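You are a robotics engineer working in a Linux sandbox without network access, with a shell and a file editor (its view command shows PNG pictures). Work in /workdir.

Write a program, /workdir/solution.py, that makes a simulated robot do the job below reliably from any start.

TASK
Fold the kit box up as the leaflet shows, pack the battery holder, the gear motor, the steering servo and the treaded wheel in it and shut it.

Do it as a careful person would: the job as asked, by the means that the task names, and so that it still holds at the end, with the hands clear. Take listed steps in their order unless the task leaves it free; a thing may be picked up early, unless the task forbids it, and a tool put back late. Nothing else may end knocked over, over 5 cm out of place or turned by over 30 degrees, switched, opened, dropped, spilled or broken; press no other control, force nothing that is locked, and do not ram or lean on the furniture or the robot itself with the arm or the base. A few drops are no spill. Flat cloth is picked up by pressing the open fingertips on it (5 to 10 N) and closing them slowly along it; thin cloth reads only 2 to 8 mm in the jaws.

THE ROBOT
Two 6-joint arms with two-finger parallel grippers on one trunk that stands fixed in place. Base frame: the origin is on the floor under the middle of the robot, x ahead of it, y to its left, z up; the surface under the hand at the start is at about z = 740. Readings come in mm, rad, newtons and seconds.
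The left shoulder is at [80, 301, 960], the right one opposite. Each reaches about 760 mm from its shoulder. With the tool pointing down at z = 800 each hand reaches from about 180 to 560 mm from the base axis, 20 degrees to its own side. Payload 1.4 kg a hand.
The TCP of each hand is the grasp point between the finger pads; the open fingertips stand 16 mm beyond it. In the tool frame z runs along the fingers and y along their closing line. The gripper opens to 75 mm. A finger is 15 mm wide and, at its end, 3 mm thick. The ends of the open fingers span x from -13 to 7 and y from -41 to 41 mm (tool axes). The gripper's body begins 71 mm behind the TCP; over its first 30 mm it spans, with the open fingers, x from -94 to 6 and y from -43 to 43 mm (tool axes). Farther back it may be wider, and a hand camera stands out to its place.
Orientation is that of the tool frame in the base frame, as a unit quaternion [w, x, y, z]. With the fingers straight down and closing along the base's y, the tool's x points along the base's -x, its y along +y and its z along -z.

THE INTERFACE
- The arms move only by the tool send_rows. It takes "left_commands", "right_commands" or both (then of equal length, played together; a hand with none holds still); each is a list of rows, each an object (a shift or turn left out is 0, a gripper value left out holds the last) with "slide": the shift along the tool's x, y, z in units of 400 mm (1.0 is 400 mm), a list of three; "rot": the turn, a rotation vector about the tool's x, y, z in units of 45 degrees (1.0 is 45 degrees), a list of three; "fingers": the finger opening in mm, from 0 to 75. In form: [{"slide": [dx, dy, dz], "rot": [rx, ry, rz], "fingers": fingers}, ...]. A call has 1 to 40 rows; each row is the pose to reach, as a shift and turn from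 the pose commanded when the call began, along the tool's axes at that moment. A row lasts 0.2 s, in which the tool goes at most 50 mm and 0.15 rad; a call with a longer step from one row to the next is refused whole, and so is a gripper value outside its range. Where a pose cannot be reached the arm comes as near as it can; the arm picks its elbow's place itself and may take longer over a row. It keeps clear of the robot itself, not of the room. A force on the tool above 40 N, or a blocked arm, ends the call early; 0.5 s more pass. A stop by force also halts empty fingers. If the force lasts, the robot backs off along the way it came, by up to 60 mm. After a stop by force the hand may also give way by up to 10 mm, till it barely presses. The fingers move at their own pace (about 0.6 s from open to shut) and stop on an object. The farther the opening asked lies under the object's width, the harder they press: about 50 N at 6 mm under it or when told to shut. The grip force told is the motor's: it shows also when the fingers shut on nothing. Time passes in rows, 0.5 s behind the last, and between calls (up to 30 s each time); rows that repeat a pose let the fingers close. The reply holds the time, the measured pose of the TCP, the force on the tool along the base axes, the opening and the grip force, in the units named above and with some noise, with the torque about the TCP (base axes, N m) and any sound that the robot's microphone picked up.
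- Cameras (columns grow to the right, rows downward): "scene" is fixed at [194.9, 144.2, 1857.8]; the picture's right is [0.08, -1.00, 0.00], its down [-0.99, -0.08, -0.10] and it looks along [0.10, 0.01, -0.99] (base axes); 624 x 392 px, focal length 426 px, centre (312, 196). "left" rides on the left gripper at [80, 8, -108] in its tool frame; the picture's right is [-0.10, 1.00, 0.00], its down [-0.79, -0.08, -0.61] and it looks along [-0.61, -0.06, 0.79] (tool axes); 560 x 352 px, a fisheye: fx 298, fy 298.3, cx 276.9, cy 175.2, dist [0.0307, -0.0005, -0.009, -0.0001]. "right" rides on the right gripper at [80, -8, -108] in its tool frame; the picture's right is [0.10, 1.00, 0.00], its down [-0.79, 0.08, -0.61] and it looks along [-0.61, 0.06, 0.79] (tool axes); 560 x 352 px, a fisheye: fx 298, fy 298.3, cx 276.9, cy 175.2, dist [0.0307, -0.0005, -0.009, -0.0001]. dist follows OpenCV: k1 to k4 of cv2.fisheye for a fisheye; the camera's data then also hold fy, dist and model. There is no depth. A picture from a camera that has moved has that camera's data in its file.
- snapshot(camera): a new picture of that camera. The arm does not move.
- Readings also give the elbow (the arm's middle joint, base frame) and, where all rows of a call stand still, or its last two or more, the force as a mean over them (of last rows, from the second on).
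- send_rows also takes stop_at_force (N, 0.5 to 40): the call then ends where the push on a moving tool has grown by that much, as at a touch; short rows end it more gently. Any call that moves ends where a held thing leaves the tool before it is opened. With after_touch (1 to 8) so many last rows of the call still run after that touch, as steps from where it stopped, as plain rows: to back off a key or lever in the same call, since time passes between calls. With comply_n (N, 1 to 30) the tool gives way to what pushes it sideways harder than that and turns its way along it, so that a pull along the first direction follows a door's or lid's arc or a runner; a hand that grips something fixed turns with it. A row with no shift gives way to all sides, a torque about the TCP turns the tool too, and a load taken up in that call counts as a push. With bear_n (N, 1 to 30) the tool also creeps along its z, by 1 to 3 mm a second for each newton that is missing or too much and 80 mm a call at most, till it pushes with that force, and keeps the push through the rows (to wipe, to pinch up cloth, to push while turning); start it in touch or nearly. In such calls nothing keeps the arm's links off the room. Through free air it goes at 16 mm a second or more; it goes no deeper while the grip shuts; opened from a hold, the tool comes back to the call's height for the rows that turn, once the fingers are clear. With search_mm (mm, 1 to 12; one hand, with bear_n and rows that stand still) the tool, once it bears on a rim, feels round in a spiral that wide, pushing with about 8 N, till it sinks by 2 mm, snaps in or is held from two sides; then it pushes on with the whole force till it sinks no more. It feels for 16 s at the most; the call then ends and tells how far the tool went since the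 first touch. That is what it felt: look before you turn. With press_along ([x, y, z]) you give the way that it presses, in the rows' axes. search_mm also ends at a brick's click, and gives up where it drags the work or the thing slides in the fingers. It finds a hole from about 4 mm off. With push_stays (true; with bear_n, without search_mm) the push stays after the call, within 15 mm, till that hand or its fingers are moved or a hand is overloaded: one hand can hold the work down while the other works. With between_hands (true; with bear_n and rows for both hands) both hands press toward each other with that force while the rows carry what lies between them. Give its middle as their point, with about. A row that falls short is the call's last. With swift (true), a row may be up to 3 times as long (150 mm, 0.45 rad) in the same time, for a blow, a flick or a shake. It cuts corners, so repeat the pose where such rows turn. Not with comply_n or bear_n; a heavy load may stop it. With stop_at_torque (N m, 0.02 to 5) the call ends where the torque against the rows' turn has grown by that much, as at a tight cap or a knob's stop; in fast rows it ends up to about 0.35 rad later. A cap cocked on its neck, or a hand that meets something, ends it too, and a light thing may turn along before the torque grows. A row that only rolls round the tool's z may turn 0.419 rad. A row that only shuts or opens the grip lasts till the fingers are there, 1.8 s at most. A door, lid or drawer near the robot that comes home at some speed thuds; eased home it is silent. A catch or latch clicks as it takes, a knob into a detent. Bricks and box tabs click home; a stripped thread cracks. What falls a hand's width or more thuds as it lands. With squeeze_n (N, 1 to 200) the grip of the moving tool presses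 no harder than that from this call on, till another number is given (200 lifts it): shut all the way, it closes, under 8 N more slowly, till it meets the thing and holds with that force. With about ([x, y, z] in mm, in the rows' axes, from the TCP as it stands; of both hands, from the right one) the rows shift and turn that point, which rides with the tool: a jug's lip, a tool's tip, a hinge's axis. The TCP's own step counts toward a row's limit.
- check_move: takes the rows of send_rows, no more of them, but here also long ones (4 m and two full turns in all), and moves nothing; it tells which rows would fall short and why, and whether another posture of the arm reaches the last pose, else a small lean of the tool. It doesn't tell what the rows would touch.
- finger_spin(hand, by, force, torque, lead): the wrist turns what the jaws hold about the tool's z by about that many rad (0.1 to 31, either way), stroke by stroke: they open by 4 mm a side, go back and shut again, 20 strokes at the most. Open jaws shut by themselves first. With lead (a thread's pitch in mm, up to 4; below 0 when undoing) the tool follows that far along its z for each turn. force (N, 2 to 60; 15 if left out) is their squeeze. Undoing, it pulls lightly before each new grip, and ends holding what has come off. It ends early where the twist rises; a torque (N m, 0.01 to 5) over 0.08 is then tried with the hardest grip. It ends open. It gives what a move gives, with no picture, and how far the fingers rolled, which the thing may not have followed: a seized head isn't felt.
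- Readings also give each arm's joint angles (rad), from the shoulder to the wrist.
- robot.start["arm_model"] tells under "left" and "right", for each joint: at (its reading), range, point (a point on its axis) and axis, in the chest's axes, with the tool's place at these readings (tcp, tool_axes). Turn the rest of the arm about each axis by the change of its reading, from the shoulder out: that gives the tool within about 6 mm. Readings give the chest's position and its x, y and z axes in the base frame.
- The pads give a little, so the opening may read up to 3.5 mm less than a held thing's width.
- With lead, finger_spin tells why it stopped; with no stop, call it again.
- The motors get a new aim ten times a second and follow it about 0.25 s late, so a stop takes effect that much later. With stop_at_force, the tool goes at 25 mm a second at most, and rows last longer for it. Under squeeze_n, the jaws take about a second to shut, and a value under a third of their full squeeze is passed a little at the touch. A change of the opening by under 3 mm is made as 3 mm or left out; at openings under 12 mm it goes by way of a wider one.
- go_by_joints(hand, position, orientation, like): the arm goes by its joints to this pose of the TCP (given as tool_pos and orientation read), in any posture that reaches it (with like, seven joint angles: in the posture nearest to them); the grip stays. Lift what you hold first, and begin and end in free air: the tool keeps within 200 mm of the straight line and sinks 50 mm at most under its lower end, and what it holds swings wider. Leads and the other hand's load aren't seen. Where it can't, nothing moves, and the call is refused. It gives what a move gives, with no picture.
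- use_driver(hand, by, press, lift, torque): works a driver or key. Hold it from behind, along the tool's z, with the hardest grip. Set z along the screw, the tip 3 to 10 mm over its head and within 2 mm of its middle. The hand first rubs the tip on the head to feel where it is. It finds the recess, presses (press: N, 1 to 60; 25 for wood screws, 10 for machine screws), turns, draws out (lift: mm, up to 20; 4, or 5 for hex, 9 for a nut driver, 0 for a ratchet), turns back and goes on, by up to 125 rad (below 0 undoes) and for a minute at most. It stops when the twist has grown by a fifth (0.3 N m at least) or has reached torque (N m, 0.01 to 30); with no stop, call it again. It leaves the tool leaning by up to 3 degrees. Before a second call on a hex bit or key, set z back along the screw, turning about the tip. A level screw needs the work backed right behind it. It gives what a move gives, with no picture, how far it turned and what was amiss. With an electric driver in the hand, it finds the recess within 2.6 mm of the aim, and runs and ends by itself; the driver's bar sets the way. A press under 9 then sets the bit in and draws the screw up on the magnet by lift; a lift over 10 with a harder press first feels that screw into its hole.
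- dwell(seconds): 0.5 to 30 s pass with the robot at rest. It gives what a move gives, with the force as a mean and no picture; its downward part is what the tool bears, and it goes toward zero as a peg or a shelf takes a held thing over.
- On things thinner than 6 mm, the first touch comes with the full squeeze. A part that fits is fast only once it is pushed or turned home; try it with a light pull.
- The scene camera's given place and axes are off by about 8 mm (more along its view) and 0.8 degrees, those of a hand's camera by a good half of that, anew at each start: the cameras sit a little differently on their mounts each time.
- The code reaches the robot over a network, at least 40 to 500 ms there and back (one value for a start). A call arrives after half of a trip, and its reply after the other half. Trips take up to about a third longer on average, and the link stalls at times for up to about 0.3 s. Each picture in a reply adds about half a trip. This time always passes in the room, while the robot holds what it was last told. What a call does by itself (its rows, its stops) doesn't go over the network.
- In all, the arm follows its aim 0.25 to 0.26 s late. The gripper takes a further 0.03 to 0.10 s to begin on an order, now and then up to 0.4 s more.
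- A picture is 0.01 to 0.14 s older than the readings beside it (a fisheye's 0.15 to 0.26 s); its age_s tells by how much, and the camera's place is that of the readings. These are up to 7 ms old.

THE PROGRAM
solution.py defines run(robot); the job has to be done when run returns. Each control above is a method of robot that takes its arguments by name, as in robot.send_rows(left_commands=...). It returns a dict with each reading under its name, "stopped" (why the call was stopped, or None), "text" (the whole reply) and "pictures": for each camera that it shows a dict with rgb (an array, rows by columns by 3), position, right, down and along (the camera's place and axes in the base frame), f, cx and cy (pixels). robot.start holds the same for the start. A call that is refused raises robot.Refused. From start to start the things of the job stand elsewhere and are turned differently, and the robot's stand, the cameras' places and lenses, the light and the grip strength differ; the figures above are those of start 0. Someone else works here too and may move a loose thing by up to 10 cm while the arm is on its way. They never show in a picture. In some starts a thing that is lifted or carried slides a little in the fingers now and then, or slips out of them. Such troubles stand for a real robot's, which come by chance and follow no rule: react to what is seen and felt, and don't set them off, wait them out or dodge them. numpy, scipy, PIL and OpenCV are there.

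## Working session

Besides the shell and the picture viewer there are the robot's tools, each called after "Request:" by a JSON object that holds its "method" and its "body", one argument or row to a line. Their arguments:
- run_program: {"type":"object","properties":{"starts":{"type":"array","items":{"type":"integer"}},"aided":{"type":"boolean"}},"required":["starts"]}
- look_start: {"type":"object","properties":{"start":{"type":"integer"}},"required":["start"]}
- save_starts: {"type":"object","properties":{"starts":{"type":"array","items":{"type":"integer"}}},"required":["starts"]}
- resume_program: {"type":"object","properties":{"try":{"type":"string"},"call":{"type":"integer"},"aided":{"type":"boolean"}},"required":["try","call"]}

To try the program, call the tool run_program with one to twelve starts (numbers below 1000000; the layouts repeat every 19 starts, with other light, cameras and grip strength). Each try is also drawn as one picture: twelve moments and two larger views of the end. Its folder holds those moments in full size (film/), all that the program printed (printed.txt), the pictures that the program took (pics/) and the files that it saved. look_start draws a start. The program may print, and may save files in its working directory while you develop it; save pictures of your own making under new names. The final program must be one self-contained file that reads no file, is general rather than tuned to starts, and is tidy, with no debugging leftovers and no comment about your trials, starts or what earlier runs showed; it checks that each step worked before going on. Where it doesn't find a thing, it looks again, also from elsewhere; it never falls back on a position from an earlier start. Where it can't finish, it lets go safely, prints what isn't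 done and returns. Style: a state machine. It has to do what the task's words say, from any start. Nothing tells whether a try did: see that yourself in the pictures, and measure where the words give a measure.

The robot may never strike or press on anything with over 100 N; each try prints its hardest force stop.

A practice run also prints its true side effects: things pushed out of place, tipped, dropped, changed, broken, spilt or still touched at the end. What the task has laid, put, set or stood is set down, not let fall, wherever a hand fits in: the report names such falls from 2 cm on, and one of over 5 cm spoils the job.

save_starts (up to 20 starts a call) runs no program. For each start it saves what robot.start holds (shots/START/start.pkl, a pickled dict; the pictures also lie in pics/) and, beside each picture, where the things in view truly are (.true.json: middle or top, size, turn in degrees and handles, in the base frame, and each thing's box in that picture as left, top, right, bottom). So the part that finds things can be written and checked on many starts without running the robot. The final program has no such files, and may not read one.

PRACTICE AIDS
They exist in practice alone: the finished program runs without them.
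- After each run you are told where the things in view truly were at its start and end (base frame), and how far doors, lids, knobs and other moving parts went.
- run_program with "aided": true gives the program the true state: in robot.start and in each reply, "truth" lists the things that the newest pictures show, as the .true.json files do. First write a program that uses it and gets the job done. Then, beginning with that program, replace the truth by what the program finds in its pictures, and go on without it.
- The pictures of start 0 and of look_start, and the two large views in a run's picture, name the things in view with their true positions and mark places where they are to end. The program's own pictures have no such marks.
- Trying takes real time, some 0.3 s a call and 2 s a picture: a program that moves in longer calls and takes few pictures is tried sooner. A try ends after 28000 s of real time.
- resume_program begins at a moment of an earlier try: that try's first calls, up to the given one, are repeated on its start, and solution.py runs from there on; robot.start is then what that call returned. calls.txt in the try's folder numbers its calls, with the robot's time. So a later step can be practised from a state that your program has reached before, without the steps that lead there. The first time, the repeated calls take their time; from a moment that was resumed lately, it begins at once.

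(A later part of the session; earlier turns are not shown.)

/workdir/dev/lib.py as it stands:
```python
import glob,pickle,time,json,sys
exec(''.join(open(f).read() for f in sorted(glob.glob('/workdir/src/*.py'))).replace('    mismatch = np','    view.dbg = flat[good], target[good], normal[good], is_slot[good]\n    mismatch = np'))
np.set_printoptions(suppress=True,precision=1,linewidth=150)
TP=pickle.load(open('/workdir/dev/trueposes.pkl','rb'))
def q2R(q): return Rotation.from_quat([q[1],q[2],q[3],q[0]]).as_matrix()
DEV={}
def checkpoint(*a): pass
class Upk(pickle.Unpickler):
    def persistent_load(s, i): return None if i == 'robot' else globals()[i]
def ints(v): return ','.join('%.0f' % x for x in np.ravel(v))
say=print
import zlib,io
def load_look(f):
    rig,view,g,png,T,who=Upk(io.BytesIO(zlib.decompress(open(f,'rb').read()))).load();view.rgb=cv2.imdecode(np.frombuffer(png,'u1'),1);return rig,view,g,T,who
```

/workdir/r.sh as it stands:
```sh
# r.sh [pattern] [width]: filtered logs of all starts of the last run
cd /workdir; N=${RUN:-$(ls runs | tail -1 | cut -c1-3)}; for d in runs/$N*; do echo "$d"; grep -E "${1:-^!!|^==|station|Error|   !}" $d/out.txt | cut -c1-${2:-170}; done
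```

Request:
{"method": "run_program", "body": {
  "starts": [22,24,25,26,29,37],
  "aided": true
}}

```text
start 22: the program ran to its end; ended at 1210 s after 429 calls; force stops 0; side effects: none; picture: runs/096_start22/film.png
truly, at the start (base frame, mm): kit box middle [357.0, -132.0, 741.0], turned -9.0 degrees; battery holder middle [438.0, -417.0, 749.0], turned 53.0 degrees; kit box inside top [357.0, -130.0, 743.0], turned -9.0 degrees; gear motor middle [441.0, 262.0, 749.0], turned -70.0 degrees; steering servo middle [284.0, 199.0, 749.0], turned -140.0 degrees; treaded wheel middle [612.0, -343.0, 749.0], turned 178.0 degrees; kit box inner wall middle [332.0, -290.0, 741.0], turned to 0.0 degrees (shut 90.0, open 0.0); kit box left back ear middle [265.0, -11.0, 741.0], turned to 0.0 degrees (shut 90.0, open 0.0); kit box wall top middle [336.0, -263.0, 741.0], turned to -0.0 degrees (shut 90.0, open 0.0); kit box left lid wing middle [291.0, 91.0, 741.0], turned to 0.0 degrees (shut 90.0, open 0.0); kit box front wall middle [340.0, -236.0, 741.0], turned to -0.0 degrees (shut 90.0, open 0.0); kit box back wall middle [374.0, -27.0, 741.0], turned to -0.0 degrees (shut 90.0, open 0.0); kit box lid middle [390.0, 72.0, 741.0], turned to 0.0 degrees (shut 90.0, open 0.0); kit box left front ear middle [231.0, -220.0, 741.0], turned to -0.0 degrees (shut 90.0, open 0.0); kit box right front ear middle [449.0, -255.0, 741.0], turned to -0.0 degrees (shut 90.0, open 0.0); kit box left side middle [248.0, -114.0, 741.0], turned to 0.0 degrees (shut 90.0, open 0.0)
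truly, at the end (base frame, mm): kit box inside top [386.0, -99.0, 743.0], turned 5.0 degrees; steering servo middle [341.0, -67.0, 752.0], turned -173.0 degrees; kit box wall top middle [393.0, -179.0, 790.0], turned to 80.1 degrees (shut 90.0, open 0.0); kit box front wall middle [393.0, -182.0, 766.0], turned to 89.5 degrees (shut 90.0, open 0.0); kit box lid flap middle [392.0, -170.0, 763.0], turned to 84.8 degrees (shut 90.0, open 0.0); kit box left side middle [300.0, -108.0, 766.0], turned to 89.7 degrees (shut 90.0, open 0.0); kit box left lid wing middle [308.0, -103.0, 768.0], turned to 102.1 degrees (shut 90.0, open 0.0); kit box lid middle [385.0, -94.0, 786.0], turned to 94.9 degrees (shut 90.0, open 0.0); kit box right side middle [472.0, -93.0, 766.0], turned to 89.7 degrees (shut 90.0, open 0.0); kit box back wall middle [379.0, -18.0, 766.0], turned to 87.6 degrees (shut 90.0, open 0.0)
truly, parts that move: kit box inner wall turns from 90 (shut) to 0 (open) degrees: 0 at the start, -0.1 to 118.6 on the way, 99 at the end; kit box left back ear turns from 90 (shut) to 0 (open) degrees: 0 at the start, -53.4 to 164.3 on the way, 89.8 at the end; kit box wall top turns from 90 (shut) to 0 (open) degrees: -0 at the start, -0 to 97.8 on the way, 80.1 at the end; kit box left lid wing turns from 90 (shut) to 0 (open) degrees: 0 at the start, 0 to 172 on the way, 102.1 at the end; kit box front wall turns from 90 (shut) to 0 (open) degrees: -0 at the start, -0.1 to 91 on the way, 89.5 at the end; kit box back wall turns from 90 (shut) to 0 (open) degrees: -0 at the start, -5.4 to 90.6 on the way, 87.6 at the end; kit box lid turns from 90 (shut) to 0 (open) degrees: 0 at the start, -0.6 to 94.9 on the way, 94.9 at the end; kit box left front ear turns from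 90 (shut) to 0 (open) degrees: -0 at the start, -53.4 to 166.1 on the way, 89.6 at the end
The box is folded, packed and shut.

start 24: the program ran to its end; ended at 1183 s after 435 calls; force stops 0; side effects: none; picture: runs/096_start24/film.png
truly, at the start (base frame, mm): kit box middle [409.0, -2.0, 742.0], turned -179.0 degrees; battery holder middle [398.0, -366.0, 749.0], turned 170.0 degrees; kit box inside top [409.0, -4.0, 743.0], turned -179.0 degrees; gear motor middle [461.0, 406.0, 749.0], turned -178.0 degrees; steering servo middle [490.0, 295.0, 749.0], turned -8.0 degrees; treaded wheel middle [624.0, -322.0, 749.0], turned 85.0 degrees; kit box right front ear middle [297.0, 104.0, 742.0], turned to 0.0 degrees (shut 90.0, open 0.0); kit box right lid wing middle [311.0, -213.0, 741.0], turned to 0.0 degrees (shut 90.0, open 0.0); kit box lid middle [411.0, -208.0, 741.0], turned to 0.1 degrees (shut 90.0, open 0.0); kit box right back ear middle [299.0, -109.0, 742.0], turned to -0.0 degrees (shut 90.0, open 0.0); kit box wall top middle [407.0, 131.0, 742.0], turned to 0.0 degrees (shut 90.0, open 0.0); kit box back wall middle [410.0, -108.0, 742.0], turned to -0.1 degrees (shut 90.0, open 0.0); kit box front wall middle [407.0, 104.0, 742.0], turned to 0.0 degrees (shut 90.0, open 0.0); kit box inner wall middle [407.0, 158.0, 742.0], turned to 0.0 degrees (shut 90.0, open 0.0); kit box right side middle [298.0, -4.0, 742.0], turned to -0.0 degrees (shut 90.0, open 0.0); kit box lid flap middle [412.0, -304.0, 741.0], turned to -0.0 degrees (shut 90.0, open 0.0)
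truly, at the end (base frame, mm): kit box middle [385.0, 111.0, 741.0], turned 177.0 degrees; kit box inside top [385.0, 109.0, 743.0], turned 177.0 degrees; kit box wall top middle [389.0, 189.0, 790.0], turned to 80.0 degrees (shut 90.0, open 0.0); kit box front wall middle [389.0, 192.0, 766.0], turned to 89.5 degrees (shut 90.0, open 0.0); kit box inner wall middle [389.0, 185.0, 767.0], turned to 99.1 degrees (shut 90.0, open 0.0); kit box lid flap middle [388.0, 181.0, 763.0], turned to 84.8 degrees (shut 90.0, open 0.0); kit box right side middle [299.0, 115.0, 766.0], turned to 89.7 degrees (shut 90.0, open 0.0); kit box right lid wing middle [307.0, 110.0, 768.0], turned to 101.8 degrees (shut 90.0, open 0.0); kit box lid middle [385.0, 104.0, 786.0], turned to 94.9 degrees (shut 90.0, open 0.0); kit box right back ear middle [322.0, 35.0, 766.0], turned to 89.7 degrees (shut 90.0, open 0.0); kit box left side middle [472.0, 107.0, 766.0], turned to 89.7 degrees (shut 90.0, open 0.0); kit box back wall middle [381.0, 28.0, 766.0], turned to 87.6 degrees (shut 90.0, open 0.0)
truly, parts that move: kit box right front ear turns from 90 (shut) to 0 (open) degrees: 0 at the start, -42.9 to 166.4 on the way, 89.6 at the end; kit box right lid wing turns from 90 (shut) to 0 (open) degrees: 0 at the start, 0 to 172 on the way, 101.8 at the end; kit box lid turns from 90 (shut) to 0 (open) degrees: 0.1 at the start, -0.5 to 94.9 on the way, 94.9 at the end; kit box right back ear turns from 90 (shut) to 0 (open) degrees: -0 at the start, -43.3 to 164.1 on the way, 89.7 at the end; kit box wall top turns from 90 (shut) to 0 (open) degrees: 0 at the start, -0.1 to 98 on the way, 80 at the end; kit box back wall turns from 90 (shut) to 0 (open) degrees: -0.1 at the start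, -4.6 to 90.6 on the way, 87.6 at the end; kit box front wall turns from 90 (shut) to 0 (open) degrees: 0 at the start, -0.1 to 90.8 on the way, 89.5 at the end; kit box inner wall turns from 90 (shut) to 0 (open) degrees: 0 at the start, 0 to 111.9 on the way, 99.1 at the end
The box is folded, packed and shut.

start 25: the program ran to its end; ended at 1050 s after 383 calls; force stops 0; side effects: none; picture: runs/096_start25/film.png
truly, at the start (base frame, mm): kit box middle [349.0, -22.0, 741.0], turned 22.0 degrees; battery holder middle [587.0, -40.0, 749.0], turned -9.0 degrees; kit box inside top [349.0, -20.0, 743.0], turned 22.0 degrees; gear motor middle [445.0, 316.0, 749.0], turned 58.0 degrees; steering servo middle [370.0, 442.0, 749.0], turned -134.0 degrees; treaded wheel middle [561.0, -131.0, 749.0], turned 112.0 degrees; kit box right lid wing middle [362.0, 210.0, 741.0], turned to 0.0 degrees (shut 90.0, open 0.0); kit box lid middle [271.0, 169.0, 741.0], turned to -0.0 degrees (shut 90.0, open 0.0); kit box left front ear middle [288.0, -163.0, 741.0], turned to -0.0 degrees (shut 90.0, open 0.0); kit box left side middle [247.0, -64.0, 741.0], turned to 0.0 degrees (shut 90.0, open 0.0); kit box front wall middle [390.0, -120.0, 741.0], turned to -0.0 degrees (shut 90.0, open 0.0); kit box wall top middle [400.0, -145.0, 741.0], turned to -0.0 degrees (shut 90.0, open 0.0); kit box lid flap middle [234.0, 257.0, 741.0], turned to 0.0 degrees (shut 90.0, open 0.0); kit box right back ear middle [411.0, 117.0, 741.0], turned to 0.0 degrees (shut 90.0, open 0.0); kit box inner wall middle [410.0, -170.0, 741.0], turned to 0.0 degrees (shut 90.0, open 0.0); kit box back wall middle [309.0, 76.0, 741.0], turned to -0.0 degrees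 (shut 90.0, open 0.0)
truly, at the end (base frame, mm): kit box middle [404.0, -116.0, 741.0], turned 4.0 degrees; battery holder middle [587.0, -40.0, 749.0], turned -9.0 degrees; kit box inside top [404.0, -115.0, 743.0], turned 4.0 degrees; gear motor middle [509.0, 402.0, 749.0], turned 12.0 degrees; steering servo middle [370.0, 442.0, 749.0], turned -134.0 degrees; treaded wheel middle [561.0, -131.0, 749.0], turned 112.0 degrees; kit box right side middle [491.0, -111.0, 766.0], turned to 88.6 degrees (shut 90.0, open 0.0); kit box right back ear middle [459.0, -35.0, 766.0], turned to 91.9 degrees (shut 90.0, open 0.0); kit box right lid wing middle [471.0, 57.0, 837.0], turned to 102.3 degrees (shut 90.0, open 0.0); kit box leaflet middle [748.0, 23.0, 873.0], turned -88.0 degrees; kit box back wall middle [397.0, -16.0, 757.0], turned to 39.6 degrees (shut 90.0, open 0.0); kit box lid middle [392.0, 61.0, 821.0], turned to 0.2 degrees (shut 90.0, open 0.0); kit box inner wall middle [409.0, -191.0, 767.0], turned to 98.9 degrees (shut 90.0, open 0.0); kit box wall top middle [409.0, -195.0, 790.0], turned to 80.1 degrees (shut 90.0, open 0.0); kit box front wall middle [409.0, -198.0, 766.0], turned to 89.5 degrees (shut 90.0, open 0.0); kit box left back ear middle [339.0, -44.0, 766.0], turned to 94.0 degrees (shut 90.0, open 0.0)
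truly, parts that move: kit box right lid wing turns from 90 (shut) to 0 (open) degrees: 0 at the start, 0 to 172 on the way, 102.3 at the end; kit box lid turns from 90 (shut) to 0 (open) degrees: -0 at the start, -0.7 to 10.6 on the way, 0.2 at the end; kit box left front ear turns from 90 (shut) to 0 (open) degrees: -0 at the start, -52.2 to 166.4 on the way, 89.9 at the end; kit box left side turns from 90 (shut) to 0 (open) degrees: 0 at the start, 0 to 155.3 on the way, 88.7 at the end; kit box front wall turns from 90 (shut) to 0 (open) degrees: -0 at the start, -0.1 to 90.8 on the way, 89.5 at the end; kit box wall top turns from 90 (shut) to 0 (open) degrees: -0 at the start, -0 to 97.8 on the way, 80.1 at the end; kit box lid flap turns from 90 (shut) to 0 (open) degrees: 0 at the start, 0 to 109.9 on the way, 44.3 at the end; kit box right back ear turns from 90 (shut) to 0 (open) degrees: 0 at the start, -43.7 to 158.1 on the way, 91.9 at the end

start 26: the program ran to its end; ended at 961 s after 395 calls; force stops 0; side effects: none; picture: runs/096_start26/film.png
truly, at the start (base frame, mm): kit box middle [386.0, -74.0, 741.0], turned 17.0 degrees; battery holder middle [578.0, -62.0, 749.0], turned -168.0 degrees; kit box inside top [386.0, -72.0, 743.0], turned 17.0 degrees; gear motor middle [306.0, 424.0, 749.0], turned 121.0 degrees; steering servo middle [638.0, 294.0, 749.0], turned -3.0 degrees; treaded wheel middle [590.0, -221.0, 749.0], turned 167.0 degrees; kit box lid flap middle [300.0, 216.0, 741.0], turned to 0.0 degrees (shut 90.0, open 0.0); kit box lid middle [328.0, 124.0, 741.0], turned to 0.0 degrees (shut 90.0, open 0.0); kit box right lid wing middle [423.0, 155.0, 741.0], turned to 0.0 degrees (shut 90.0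, open 0.0); kit box left side middle [280.0, -105.0, 741.0], turned to 0.0 degrees (shut 90.0, open 0.0); kit box left lid wing middle [230.0, 98.0, 741.0], turned to 0.0 degrees (shut 90.0, open 0.0); kit box back wall middle [356.0, 28.0, 741.0], turned to -0.0 degrees (shut 90.0, open 0.0); kit box left front ear middle [311.0, -208.0, 741.0], turned to -0.0 degrees (shut 90.0, open 0.0); kit box right back ear middle [462.0, 58.0, 741.0], turned to 0.0 degrees (shut 90.0, open 0.0); kit box front wall middle [417.0, -175.0, 741.0], turned to -0.0 degrees (shut 90.0, open 0.0); kit box left back ear middle [251.0, -4.0, 741.0], turned to 0.0 degrees (shut 90.0, open 0.0)
truly, at the end (base frame, mm): kit box middle [396.0, -116.0, 741.0], turned 5.0 degrees; battery holder middle [578.0, -62.0, 749.0], turned -168.0 degrees; kit box inside top [396.0, -114.0, 743.0], turned 5.0 degrees; gear motor middle [306.0, 424.0, 749.0], turned 121.0 degrees; steering servo middle [638.0, 294.0, 749.0], turned -3.0 degrees; treaded wheel middle [590.0, -221.0, 749.0], turned 167.0 degrees; kit box right side middle [483.0, -108.0, 766.0], turned to 88.6 degrees (shut 90.0, open 0.0); kit box right back ear middle [449.0, -34.0, 766.0], turned to 92.7 degrees (shut 90.0, open 0.0); kit box right front ear middle [461.0, -189.0, 766.0], turned to 89.9 degrees (shut 90.0, open 0.0); kit box leaflet middle [754.0, -58.0, 873.0], turned -86.0 degrees; kit box right lid wing middle [459.0, 59.0, 837.0], turned to 102.1 degrees (shut 90.0, open 0.0); kit box back wall middle [387.0, -16.0, 757.0], turned to 39.7 degrees (shut 90.0, open 0.0); kit box inner wall middle [403.0, -190.0, 767.0], turned to 99.2 degrees (shut 90.0, open 0.0); kit box wall top middle [403.0, -194.0, 790.0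], turned to 79.8 degrees (shut 90.0, open 0.0); kit box front wall middle [404.0, -197.0, 766.0], turned to 89.5 degrees (shut 90.0, open 0.0); kit box lid middle [380.0, 61.0, 821.0], turned to 0.2 degrees (shut 90.0, open 0.0)
truly, parts that move: kit box lid flap turns from 90 (shut) to 0 (open) degrees: 0 at the start, 0 to 109.1 on the way, 44.6 at the end; kit box lid turns from 90 (shut) to 0 (open) degrees: 0 at the start, -0.2 to 11 on the way, 0.2 at the end; kit box right lid wing turns from 90 (shut) to 0 (open) degrees: 0 at the start, 0 to 172 on the way, 102.1 at the end; kit box left side turns from 90 (shut) to 0 (open) degrees: 0 at the start, 0 to 154.4 on the way, 88.9 at the end; kit box left lid wing turns from 90 (shut) to 0 (open) degrees: 0 at the start, 0 to 172 on the way, 102.5 at the end; kit box back wall turns from 90 (shut) to 0 (open) degrees: -0 at the start, -5.3 to 89.9 on the way, 39.7 at the end; kit box left front ear turns from 90 (shut) to 0 (open) degrees: -0 at the start, -48.5 to 165.5 on the way, 89.6 at the end; kit box right back ear turns from 90 (shut) to 0 (open) degrees: 0 at the start, -56.8 to 159.6 on the way, 92.7 at the end

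start 29: the program ran to its end; ended at 1243 s after 483 calls; force stops 1, the hardest at 40 N; side effects: none; picture: runs/096_start29/film.png
truly, at the start (base frame, mm): kit box middle [446.0, 37.0, 741.0], turned -24.0 degrees; battery holder middle [640.0, -201.0, 749.0], turned 88.0 degrees; kit box inside top [446.0, 39.0, 743.0], turned -24.0 degrees; gear motor middle [403.0, 413.0, 749.0], turned 2.0 degrees; steering servo middle [606.0, 405.0, 749.0], turned -2.0 degrees; treaded wheel middle [363.0, -279.0, 749.0], turned 70.0 degrees; kit box left back ear middle [387.0, 178.0, 741.0], turned to 0.0 degrees (shut 90.0, open 0.0); kit box inner wall middle [381.0, -109.0, 741.0], turned to 0.0 degrees (shut 90.0, open 0.0); kit box wall top middle [392.0, -85.0, 741.0], turned to -0.0 degrees (shut 90.0, open 0.0); kit box left front ear middle [301.0, -17.0, 741.0], turned to -0.0 degrees (shut 90.0, open 0.0); kit box front wall middle [403.0, -60.0, 741.0], turned to -0.0 degrees (shut 90.0, open 0.0); kit box left side middle [344.0, 82.0, 741.0], turned to 0.0 degrees (shut 90.0, open 0.0); kit box left lid wing middle [438.0, 269.0, 741.0], turned to 0.0 degrees (shut 90.0, open 0.0); kit box back wall middle [488.0, 134.0, 741.0], turned to -0.0 degrees (shut 90.0, open 0.0); kit box right front ear middle [503.0, -106.0, 741.0], turned to -0.0 degrees (shut 90.0, open 0.0); kit box lid middle [529.0, 226.0, 741.0], turned to 0.0 degrees (shut 90.0, open 0.0)
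truly, at the end (base frame, mm): kit box inside top [395.0, -118.0, 743.0], turned 3.0 degrees; steering servo middle [358.0, -83.0, 752.0], turned 3.0 degrees; kit box wall top middle [398.0, -198.0, 790.0], turned to 79.7 degrees (shut 90.0, open 0.0); kit box front wall middle [399.0, -202.0, 766.0], turned to 89.5 degrees (shut 90.0, open 0.0); kit box lid flap middle [398.0, -190.0, 763.0], turned to 84.8 degrees (shut 90.0, open 0.0); kit box left side middle [308.0, -124.0, 766.0], turned to 89.7 degrees (shut 90.0, open 0.0); kit box left lid wing middle [317.0, -119.0, 768.0], turned to 102.0 degrees (shut 90.0, open 0.0); kit box lid middle [395.0, -113.0, 786.0], turned to 94.8 degrees (shut 90.0, open 0.0); kit box right side middle [482.0, -116.0, 766.0], turned to 89.7 degrees (shut 90.0, open 0.0); kit box back wall middle [391.0, -37.0, 766.0], turned to 87.6 degrees (shut 90.0, open 0.0)
truly, parts that move: kit box left back ear turns from 90 (shut) to 0 (open) degrees: 0 at the start, -54 to 165.9 on the way, 89.8 at the end; kit box inner wall turns from 90 (shut) to 0 (open) degrees: 0 at the start, -0.2 to 114.2 on the way, 99.4 at the end; kit box wall top turns from 90 (shut) to 0 (open) degrees: -0 at the start, -0.1 to 98.1 on the way, 79.7 at the end; kit box left front ear turns from 90 (shut) to 0 (open) degrees: -0 at the start, -53.7 to 167.1 on the way, 89.6 at the end; kit box front wall turns from 90 (shut) to 0 (open) degrees: -0 at the start, -0.1 to 90.8 on the way, 89.5 at the end; kit box left side turns from 90 (shut) to 0 (open) degrees: 0 at the start, 0 to 156 on the way, 89.7 at the end; kit box left lid wing turns from 90 (shut) to 0 (open) degrees: 0 at the start, 0 to 172 on the way, 102 at the end; kit box back wall turns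 from 90 (shut) to 0 (open) degrees: -0 at the start, -4.1 to 90.6 on the way, 87.6 at the end
The box is folded, packed and shut.

start 37: the program ran to its end; ended at 242 s after 147 calls; force stops 0; side effects: none; picture: runs/096_start37/film.png
truly, at the start (base frame, mm): kit box middle [513.0, 57.0, 741.0], turned 15.0 degrees; battery holder middle [694.0, -358.0, 749.0], turned 42.0 degrees; kit box inside top [513.0, 58.0, 743.0], turned 15.0 degrees; gear motor middle [471.0, 306.0, 752.0], turned 48.0 degrees; steering servo middle [614.0, 319.0, 749.0], turned 90.0 degrees; treaded wheel middle [297.0, -175.0, 749.0], turned 145.0 degrees; kit box left front ear middle [435.0, -76.0, 741.0], turned to -0.0 degrees (shut 90.0, open 0.0); kit box left side middle [406.0, 28.0, 741.0], turned to -0.0 degrees (shut 90.0, open 0.0); kit box front wall middle [541.0, -45.0, 741.0], turned to -0.0 degrees (shut 90.0, open 0.0); kit box wall top middle [548.0, -72.0, 741.0], turned to 0.0 degrees (shut 90.0, open 0.0); kit box inner wall middle [555.0, -98.0, 741.0], turned to 0.0 degrees (shut 90.0, open 0.0); kit box left back ear middle [379.0, 129.0, 741.0], turned to 0.0 degrees (shut 90.0, open 0.0); kit box lid flap middle [434.0, 348.0, 741.0], turned to 0.0 degrees (shut 90.0, open 0.0); kit box left lid wing middle [362.0, 232.0, 741.0], turned to 0.0 degrees (shut 90.0, open 0.0); kit box back wall middle [486.0, 159.0, 741.0], turned to -0.0 degrees (shut 90.0, open 0.0); kit box lid middle [459.0, 256.0, 741.0], turned to 0.0 degrees (shut 90.0, open 0.0)
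truly, at the end (base frame, mm): kit box middle [513.0, 57.0, 742.0], turned 15.0 degrees; battery holder middle [511.0, -411.0, 749.0], turned -13.0 degrees; kit box inside top [513.0, 58.0, 743.0], turned 15.0 degrees; gear motor middle [309.0, 393.0, 749.0], turned 22.0 degrees; steering servo middle [612.0, 321.0, 749.0], turned 89.0 degrees; treaded wheel middle [297.0, -175.0, 749.0], turned 145.0 degrees; kit box right lid wing middle [556.0, 285.0, 742.0], turned to 0.0 degrees (shut 90.0, open 0.0); kit box right back ear middle [592.0, 187.0, 742.0], turned to -0.0 degrees (shut 90.0, open 0.0); kit box lid middle [459.0, 256.0, 741.0], turned to 0.0 degrees (shut 90.0, open 0.0); kit box lid flap middle [434.0, 348.0, 742.0], turned to 0.0 degrees (shut 90.0, open 0.0); kit box back wall middle [486.0, 159.0, 742.0], turned to -0.0 degrees (shut 90.0, open 0.0); kit box right side middle [620.0, 85.0, 742.0], turned to -0.0 degrees (shut 90.0, open 0.0); kit box leaflet middle [777.0, 141.0, 873.0], turned -88.0 degrees; kit box left lid wing middle [362.0, 232.0, 742.0], turned to 0.0 degrees (shut 90.0, open 0.0); kit box left back ear middle [379.0, 129.0, 742.0], turned to -0.0 degrees (shut 90.0, open 0.0); kit box right front ear middle [648.0, -18.0, 742.0], turned to 0.0 degrees (shut 90.0, open 0.0)
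truly, parts that move: kit box left front ear turns from 90 (shut) to 0 (open) degrees: -0 at the start, -0 to -0 on the way, -0 at the end; kit box left side turns from 90 (shut) to 0 (open) degrees: -0 at the start, -0 to -0 on the way, -0 at the end; kit box front wall turns from 90 (shut) to 0 (open) degrees: -0 at the start, -0 to -0 on the way, -0 at the end; kit box wall top turns from 90 (shut) to 0 (open) degrees: 0 at the start, 0 to 0 on the way, 0 at the end; kit box inner wall turns from 90 (shut) to 0 (open) degrees: 0 at the start, 0 to 0 on the way, 0 at the end; kit box left back ear turns from 90 (shut) to 0 (open) degrees: 0 at the start, 0 to 0 on the way, -0 at the end; kit box lid flap turns from 90 (shut) to 0 (open) degrees: 0 at the start, 0 to 0 on the way, 0 at the end; kit box left lid wing turns from 90 (shut) to 0 (open) degrees: 0 at the start, 0 to 0 on the way, 0 at the end
```

```bash
cd /workdir && sh r.sh "^!!|== END|Error|refused|CP.*shut" 150 | awk '!s[$0]++'
```

```text
runs/096_start22
== CP 403 shut sag -1,-1,-1,0,0,1 0,0,-1,1,1,1
== END 0 left back=88 lid=95 flap=85
runs/096_start24
== CP 410 shut sag -1,1,-2,1,0,-1 0,-1,-1,0,0,0
== END 0 left lid=95 back=88 flap=85
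runs/096_start25
!! TROUBLE fold_back the battery holder is not where it was ['bring_to_station', 'lay_aside', 'move_part', 'pick_up'] 
!! TROUBLE pack the battery holder is not where it was ['pack', 'pack_part', 'move_part', 'pick_up'] 
!! TROUBLE pack the battery holder is not where it was ['pack', 'pack_part', 'lay_aside', 'move_part'] 
runs/096_start26
runs/096_start29
!! TROUBLE fold_sides a move was cut short ['fold_sides', 'crease_in_stages', 'bend', 'go'] 
== CP 457 shut sag -1,-1,1,-2,1,-0 0,0,-1,-1,0,-0
runs/096_start37
!! TROUBLE fold_sides the battery holder does not stay where it is ['bring_to_station', 'lay_aside', 'move_part'] 
!! TROUBLE fold_sides the battery holder is not where it was ['bring_to_station', 'lay_aside', 'move_part', 'pick_up'] 
!! TROUBLE fold_sides the fingers do not get round the steering servo ['bring_to_station', 'lay_aside', 'move_part', 'pick_up'] 
```

```bash
cd /workdir && cat src/46_parts.py && ls runs/096_start25/ runs/096_start25/pics | head -80 | tr '\n' ' '
```

```text
# ---------------------------------------------------------------- carrying the parts

PADS = vec(-2, 0, 9)
GENTLE_SQUEEZE = 30
# Skew is the hand's turn from the part's long axis; the hand leans outward by tilt.
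Grip = namedtuple('Grip', 'arm skew tilt')


def top_of(kind, part):
    top = np.array(list(product(np.linspace(-.5, .5, 9), np.linspace(-.5, .5, 7), [1])))
    top = top[norm(top[:, :2]) < .51] if kind.length == kind.width else top
    return top * [kind.length, kind.width, 18] @ rot(UP * part.yaw).T + part.at


def other_things(rig, kind):
    """Points on raised card and on the other parts."""
    rim = rig.box.rim
    tops = [top_of(other, rig.parts[other.name]) for other in KINDS if other is not kind and other.name in rig.parts]
    return np.vstack([rim[rim[:, 2] > TABLE_HEIGHT + 10], *tops])


def span(kind, skew):
    """How far the fingers have to open to pass round a part."""
    off = abs(wrap(skew, 90)) * (kind.length > kind.width)
    return (kind.width if abs(wrap(skew, 180)) < 45 else kind.length) / cosd(off) + 25 * sind(off)


def gripping(grip, part):
    """The hand's pose when it holds a part."""
    return grip.arm.box.pose_from_world(part.at + UP * (10 + 6 * sind(grip.tilt)),
                                        rot(UP * (part.yaw + grip.skew)) @ rot(Y * -grip.tilt) @ DOWN)


def has_room(grip, part, opening, things, margin):
    """Whether the arm reaches a part with this grip and the hand keeps clear of other things there."""
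    arm, (tip, turn) = grip.arm, gripping(grip, part)
    arm.point = PADS
    x, y, z = ((arm.box.from_world(things) - tip) @ turn + PADS - FINGERTIPS).T
    if np.any((-110 < z) & (z < margin) & (abs(y) < opening / 2 + 3 - .28 * z + margin)
              & (np.maximum(1.16 * z - 5, -95) - margin < x) & (x < 6 + margin)):
        return False
    if not all(arm.reaches(at, turn, opening) for at in (tip, tip + 65 * UP, tip + 35 * UP - 50 * turn[:, 2])):
        return False
    balls = arm.true_balls(arm.solve(tip, turn))[4:]
    return min(np.minimum(norm(balls[:, None] - things).min(1) - 4, balls[:, 2] - TABLE_HEIGHT) - RADII[4:]) > 4


def grips(rig, kind, part, square):
    """The ways to take a part, the best first. Only a square grip tells well how the part will lie in the hand."""
    things, is_round = other_things(rig, kind), kind.length == kind.width
    options = []
    for arm, skew, tilt in product(rig.arms, range(0, 360, 15), (12, 22, 32) if square else (0, 12, 22, 32, 40, 45)):
        outward = (part.at - arm.chain.points[0])[:2]
        roll = abs(wrap(part.yaw + skew - atand(*outward[::-1])))
        off = abs(wrap(skew, 180)) * (not is_round)
        if roll < 110 and norm(outward) < 510 + 4.2 * tilt and off in ((0,) if square else (0, 15, 30, 90)):
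            options.append((1.5 * off + tilt + roll / 5 + norm(outward) / 10, Grip(arm, skew, tilt)))
    for _, grip in sorted(options, key=lambda option: option[0]):
        if has_room(grip, part, min(OPEN, span(kind, grip.skew) + 24), things, 3):
            yield grip


def still_there(rig, kind, grip):
    """Measures a part from close by. Tells whether it lies about where the grip was planned for."""
    planned = rig.parts[kind.name]
    part = find_part(Colours(HandView(grip.arm)), kind, planned.at, 160, rig.box.origin[2])
    rig.check(part, 'the %s is not where it was' % kind.name)
    turned = wrap(part.yaw - planned.yaw, 180) * (kind.length > kind.width)
    part = rig.parts[kind.name] = part._replace(yaw=planned.yaw + turned)
    say('   part', kind.name, ints(part.at[:2]), 'moved', ints(part.at - planned.at), ints(turned), ints(part.score * 100), grip.arm.name, grip[1:])
    tip, turn = gripping(grip, part)
    return norm(part.at - planned.at) < 20 and abs(turned) < 15 and all(grip.arm.reaches(tip + UP * z, turn, spare=.4) for z in (0, 26))


def pick_up(rig, kind, grip):
    """Closes in on a part and takes it. Tells whether this grip still suited."""
    arm = grip.arm
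    park(arm.other)
    arm.point = PADS
    tip, turn = gripping(grip, rig.parts[kind.name])
    arm.travel(tip + 35 * UP - 50 * turn[:, 2], turn, fingers=OPEN)
    for _ in range(2):
        if not still_there(rig, kind, grip):
            return False
        tip, turn = gripping(grip, rig.parts[kind.name])
        arm.to(tip + 26 * UP, turn, fingers=min(OPEN, span(kind, grip.skew) + 24)).settle()
    arm.to(tip, step=9).wait(1).go()
    rig.check(norm(arm.tip - tip) < 9, 'the fingers do not get round the %s' % kind.name)
    arm.wait(2, fingers=0).go(GENTLE_SQUEEZE)
    rig.check(kind.width - 9 < arm.opening < span(kind, grip.skew) + 10, 'the %s is not held well' % kind.name)
    arm.carrying = tip, turn
    return True


def put_down(rig, kind, grip, goal):
    arm, (tip, turn), held = grip.arm, gripping(grip, goal), grip.arm.opening
    into_box = is_packed(rig, goal)
    arm.travel(tip + (58 if into_box else 20) * UP, turn, above=77 if into_box else 42).settle()
    rig.check(arm.opening > min(held, kind.width) - 9, 'the %s has slipped out' % kind.name)
    arm.to(tip + 10 * UP, step=16).to(tip, push=-2 * UP, step=5).wait(1).to().go()
    arm.carrying = None
    rig.parts[kind.name] = goal
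    arm.wait(2, fingers=arm.opening + (8 if into_box else 24)).go(FULL_SQUEEZE)
    arm.by(15 * UP, step=8).by(50 * UP).go()


def move_part(rig, kind, goals, square=False):
    """Carries a part to the first of the goals that some grip allows; tells whether there was one."""
    for _ in range(6):
        things = other_things(rig, kind)
        ways = ((grip, goal) for grip in grips(rig, kind, rig.parts[kind.name], square) for goal in goals(grip)
                if has_room(grip, goal, span(kind, grip.skew) + 8, things, 0))
        grip, goal = next(ways, (None, None))
        if grip is None:
            return False
        if pick_up(rig, kind, grip):
            put_down(rig, kind, grip, goal)
            return True
    raise Trouble('the %s does not stay where it is' % kind.name)


def distance_to(area, points):
    return sample(cv2.distanceTransform(1 - area, cv2.DIST_L2, 5) * CELL, cells(points)).ravel()


def lay_aside(rig, kind, area, suits=lambda grip: True):
    """Moves a part to the nearest free spot within easy reach that lies outside an area of the table."""
    spots, part = GRID[::5, ::5].reshape(-1, 3), rig.parts[kind.name]
    spots = spots[(distance_to(area, spots) > 60) & (rig.table.support(spots) > 60)]
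    spots = spots[norm((spots[:, None] - other_things(rig, kind))[..., :2]).min(1) > 65]

    def goals(grip):
        outward = (spots - grip.arm.chain.points[0])[:, :2]
        cost = norm(spots - part.at) + 3 * np.maximum([abs(norm(outward) - 345) - 105, abs(spots[:, 1]) - 400], 0).sum(0)
        for i in np.argsort(cost)[:30]:
            goal = Sighting(vec(*spots[i, :2], part.at[2]), atand(*outward[i, ::-1]) - grip.skew, 0)
            if any(suits(square) for square in grips(rig, kind, goal, True)):
                yield goal

    if not move_part(rig, kind, goals):
        raise NoWay('the %s cannot be moved to a better place' % kind.name)


def is_packed(rig, part):
    return part is not None and all(abs(rig.box.from_world(part.at))[:2] < [62, 56])


def slots(rig, kind, grip):
    """The free corners of the box; a long and a short part share each of its two rows."""
    box = rig.box
    packed = [(other, box.from_world(part.at)) for other in KINDS
              if other is not kind and is_packed(rig, part := rig.parts.get(other.name))]
    first = 1 if grip.arm is rig.rear else -1
    for row, end in product((first, -first), (1, -1)):
        if not any(at[1] * row > 0 and (at[0] * end > 0 or (other.length > 60) == (kind.length > 60)) for other, at in packed):
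            at = vec(end * (66 - kind.length / 2), row * (52 - kind.width / 2), 3)
            yield Sighting(box.to_world(at), atand(*box.axes[1::-1, 0]) - grip.skew, 0)


def look_inside(rig):
    """Notes where the parts in the box lie, and returns their names."""
    colours = Colours(inspect(rig, -10).in_world())
    inside = {kind.name: part for kind in KINDS if (part := find_part(colours, kind, rig.box.origin, 110, rig.box.origin[2] + 3))}
    say('   inside', *[n.split()[1] + ' ' + ints([*rig.box.from_world(p.at)[:2], p.score * 100]) for n, p in inside.items()])
    rig.parts.update(inside)
    return list(inside)


def pack_part(rig, kind):
    def packable(grip):
        return any(has_room(grip, slot, kind.width + 8, other_things(rig, kind), 0) for slot in slots(rig, kind, grip))

    for _ in range(3):
        rig.check(kind.name in rig.parts, 'the %s is not to be seen' % kind.name)
        if is_packed(rig, rig.parts[kind.name]):
            return
        if move_part(rig, kind, lambda grip: slots(rig, kind, grip), square=True):
            rig.check(kind.name in look_inside(rig), 'the %s does not show in the box' % kind.name)
        else:
            lay_aside(rig, kind, rig.box.footprint, packable)
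    rig.check(is_packed(rig, rig.parts.get(kind.name)), 'the %s is not in the box' % kind.name)


runs/096_start25/: L033.pkl L035.pkl L038.pkl L040.pkl L042.pkl L045.pkl L048.pkl L058.pkl L066.pkl L075.pkl L084.pkl L086.pkl L094.pkl L102.pkl L113.pkl L122.pkl L124.pkl L135.pkl L139.pkl L148.pkl L159.pkl L172.pkl L196.pkl L213.pkl L217.pkl L226.pkl L238.pkl L240.pkl L242.pkl L245.pkl L248.pkl L256.pkl L264.pkl L266.pkl L274.pkl L284.pkl L286.pkl L294.pkl L303.pkl L329.pkl L346.pkl L348.pkl L375.pkl calls.txt cp_045.txt cp_122.txt cp_159.txt cp_213.txt cp_245.txt cp_327.txt cp_346.txt cp_373.txt film film.png look018l2.png look018l4.png look018l6.png look018r1.png look018r3.png look018r5.png look033l.png look035r.png look038r.png look040l.png look042r.png look045r.png look048r.png look058r.png look066r.png look075r.png look084r.png look086r.png look094r.png look102r.png look113r.png look122r.png look124r.png look135r.png look139r.png 
```

```bash
cd /workdir && cat src/35_table.py && cat dev/t35.py
```

```text
# ---------------------------------------------------------------- the table and the parts

TABLE_HEIGHT, CELL = 740., 4.
GRID = np.stack(np.meshgrid(np.arange(152, 880, CELL), np.arange(-780, 780, CELL), TABLE_HEIGHT, indexing='ij'), -1)[:, :, 0]


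def cells(points):
    """Columns and rows of the grid under points of the base frame."""
    return (points[..., 1::-1] - GRID[0, 0, 1::-1]) / CELL


def silhouette(rim, shape):
    """The cells that the box's panels cover, given the columns and rows of their rims."""
    mask = np.zeros(shape, 'u1')
    for i in range(len(NAMES)):
        cv2.fillPoly(mask, [(rim[RIM_PANEL == i] * 8).round().astype('i4')], 1, shift=3)
    return mask


def search_box(box, card, camera, yaws):
    """The place at which the box best matches a map that holds 1 for card, -1 for other things and 0 for the unseen."""
    middle, matches = box.to_world(MIDDLE), []
    rim = box.rim
    rim = camera + (rim - camera) * (camera[2] - TABLE_HEIGHT) / np.maximum(camera[2] - rim[:, 2:], 40) - middle
    for yaw in yaws:
        shadow = rim + (box.rim - middle) @ (rot(UP * (yaw - box.yaw)).T - np.eye(3))
        mask = silhouette(shadow[:, 1::-1] / CELL + 90, (181, 181))
        score = cv2.filter2D(card, -1, 2. * mask - cv2.dilate(mask, np.ones((21, 21))), borderType=cv2.BORDER_CONSTANT)
        at = GRID.reshape(-1, 3)[score.argmax()] - rot(UP * yaw) @ MIDDLE
        matches.append((score.max(), *at[:2], yaw))
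    return np.array(max(matches)[1:])


class Table:
    """Where the table top is free. What lies between it and the robot is a void, all else an obstacle."""
    LEAFLET_LEAN = .45

    def __init__(self, free):
        labels = cv2.connectedComponents(cv2.morphologyEx(free.astype('u1'), cv2.MORPH_CLOSE, np.ones((9, 9))))[1]
        free = labels == np.bincount(labels.ravel())[1:].argmax() + 1
        void = np.arange(len(free))[:, None] < max(np.median(free.argmax(0)[free.any(0)]) + 8, 24)
        self.maps = [cv2.distanceTransform(mask.astype('u1'), cv2.DIST_L2, 5).clip(0, 200) * CELL for mask in (free, free | void)]

    def support(self, points):
        """How far the free top reaches round each point."""
        return sample(self.maps[0], cells(points)).ravel()

    def room(self, points):
        """How far each point is from the leaflet, the walls and other things."""
        return sample(self.maps[1], cells(points - X * self.LEAFLET_LEAN * (points[:, 2:] - TABLE_HEIGHT))).ravel()


class Colours:
    """How much each pixel of a view, placed in the base frame, has each colour; the table's own grey is the measure."""

    def __init__(self, view):
        self.view, self.cells = view, view.project(GRID)
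        r, g, b = np.log(cv2.GaussianBlur(view.rgb.astype('f4'), (0, 0), .7) + 6).transpose(2, 0, 1)
        tone = np.dstack([g, r - g, g - b])
        seen = sample(tone, self.cells)[(sample(view.hidden, self.cells) == 0) & (norm(GRID[..., :2] - [420, 0]) < 480)
                                        & (abs(GRID[..., 0] - 430) < 200)]
        grey = seen[(seen[:, 0] > 3.9) & (abs(seen[:, 1] + .15) < .2) & (abs(seen[:, 2]) < .25)]
        tone -= np.median(np.vstack([grey, [[4.8, -.1, 0]] * 30]), 0)
        light, red, yellow = tone.transpose(2, 0, 1)
        tint = cv2.GaussianBlur(tone[..., 1:], (0, 0), 1.5)
        self.maps = {
            'table': ramp(norm(tint), .09, .05) * ramp(light, -1, -.8) * ramp(light, .5, .35),
            'card': ramp(red, .15, .25) * ramp(red - yellow, .3, .15) * ramp(yellow, .2, .3) * ramp(yellow, .95, .75),
            'black': ramp(light, -.45, -.95) * ramp(abs(red + yellow), .52, .32),
            'metal': ramp(red, .04, .09) * ramp(abs(yellow), .22, .14) * ramp(light, -.9, -.6),
            'yellow': ramp(yellow - red / 2, .35, .75),
            'blue': ramp(yellow, -.2, -.6),
            'red': ramp(red - yellow, .25, .6)}

    def from_above(self, colour):
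        return sample(self.maps[colour] * (1 - self.view.hidden), self.cells)


def block(x0, x1, y0, y1, z0=0., z1=18.5):
    return np.array(list(product((x0, x1), (y0, y1), (z0, z1))), float)


def drum(radius, z0=0., z1=18.):
    return np.array([(radius * cosd(a), radius * sind(a), z) for a in range(0, 360, 24) for z in (z0, z1)])


# Each kind has the colour to search for, and marks: colours that fill bodies, and how far they have to stand out.
Kind = namedtuple('Kind', 'name length width colour marks')
KINDS = [
    Kind('battery holder', 64, 32, 'black', [(['black', 'red'], [block(-32, 32, -16, 16)], .5),
                                            (['red'], [block(-25, -17, -4, 4, 18)], .08)]),
    Kind('gear motor', 65, 22, 'yellow', [(['yellow'], [block(-4.5, 32.5, -11, 11)], .5),
                                         (['black'], [block(-32.5, -27, -10, 10, 1, 17)], .04),
                                         (['metal'], [block(-26, -6, -8, 8, 12, 17)], -.1)]),
    Kind('steering servo', 54, 37, 'blue', [(['blue'], [block(-20, 20, -17.5, 17.5), block(-27, 27, 9, 11.5)], .45)]),
    Kind('treaded wheel', 50, 50, 'yellow', [(['black', 'yellow'], [drum(25)], .5), (['yellow'], [drum(17, 17)], .25)]),
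]
Sighting = namedtuple('Sighting', 'at yaw score')


def contrasts(colours, kind, pose, base):
    """How far each mark stands out from its surroundings, if the part lies at this pose (x, y, yaw)."""
    view, R, at = colours.view, rot(UP * pose[2]), vec(*pose[:2], base)
    corners = view.project(block(-45, 45, -45, 45) + at)
    low = np.maximum(corners.min(0).astype(int), 0)
    window = tuple(slice(a, max(a + 1, b)) for a, b in zip(low[::-1], corners.max(0).astype(int)[::-1]))
    shown, found = 1. - view.hidden[window], []

    def cover(bodies):
        mask = np.zeros(shown.shape, 'u1')
        for body in bodies if shown.size else ():
            hull = cv2.convexHull(((view.project(body @ R.T + at) - low) * 16).astype('i4'))
            cv2.fillConvexPoly(mask, hull, 255, cv2.LINE_AA, 4)
        return mask / 255

    for names, bodies, _ in kind.marks:
        colour = np.minimum(sum(colours.maps[name][window] for name in names), 1)
        inside = cover(bodies)
        rim = cover([b + (b - b.mean(0)) / np.ptp(b, axis=0) * [10, 10, 0] for b in bodies]) - inside
        if (inside * shown).sum() < .7 * inside.sum() + 1:
            return np.zeros(len(kind.marks))
        found.append(np.subtract(*[(colour * mask * shown).sum() / ((mask * shown).sum() + 1e-6) for mask in (inside, rim)]))
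    return np.array(found)


def fit_part(colours, kind, seed, base):
    weights = [1, .2, .5][:len(kind.marks)]

    def score(pose):
        return contrasts(colours, kind, pose, base) @ weights

    def climb(pose, sizes):
        best = score(pose)
        for size in sizes:
            for move in np.vstack([np.eye(3), -np.eye(3)]) * [size, size, 2.5 * size]:
                while (value := score(pose + move)) > best:
                    pose, best = pose + move, value
        return pose

    middle = kind.marks[0][1][0].mean(0)
    starts = [climb(vec(*(seed - rot(UP * yaw) @ middle)[:2], yaw), [4]) for yaw in range(0, 360, 30)]
    pose = max((climb(pose, [3, 1.5, .7, .4]) for pose in sorted(starts, key=score)[-3:]), key=score)
    if all(contrasts(colours, kind, pose, base) > [least for _, _, least in kind.marks]):
        return Sighting(vec(*pose[:2], base), pose[2], score(pose))


def find_part(colours, kind, near=None, within=np.inf, base=TABLE_HEIGHT):
    """The best sighting of a part in a view, or None."""
    mask = cv2.morphologyEx((colours.from_above(kind.colour) > .4).astype('u1'), cv2.MORPH_CLOSE, np.ones((3, 3)))
    _, _, stats, centres = cv2.connectedComponentsWithStats(mask)
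    sightings = []
    for area, (column, row) in zip(stats[1:, cv2.CC_STAT_AREA] * CELL ** 2, centres[1:]):
        seed = GRID[round(row), round(column)]
        seed = seed + (colours.view.p - seed) * (base + 12 - seed[2]) / (colours.view.p[2] - seed[2])
        if 400 < area < 6000 and (near is None or norm((seed - near)[:2]) < within):
            sightings.append(fit_part(colours, kind, seed, base))
    return max(filter(None, sightings), key=lambda s: s.score, default=None)


# gear motor marks, as found and flipped, over hand pictures of runs
exec(open('/workdir/dev/lib.py').read())
from multiprocessing import Pool
K=KINDS[1]
def one(f):
    j=json.load(open(f));j['rgb']=cv2.imread(f[:-4]+'png')[...,::-1];v=View(j)
    if v.p[2]>1060: return
    c=Colours(v);best=None
    for base in 728,740,752:
        p=find_part(c,K,v.p+X*60,170,base)
        if p and (best is None or p.score>best.score): best=p
    if not best or best.score<.75: return
    p=best;fl=p.at+rot(UP*p.yaw)@vec(28,0,0)
    return f[-29:-5],int(v.p[2]),ints(contrasts(c,K,vec(*p.at[:2],p.yaw),p.at[2])*100),ints(contrasts(c,K,vec(*fl[:2],p.yaw+180),p.at[2])*100)
if __name__=='__main__':
    with Pool(2) as P:
        for r in P.imap(one,sorted(f for a in sys.argv[1:] for f in glob.glob(a))):
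            if r: print(*r)
```

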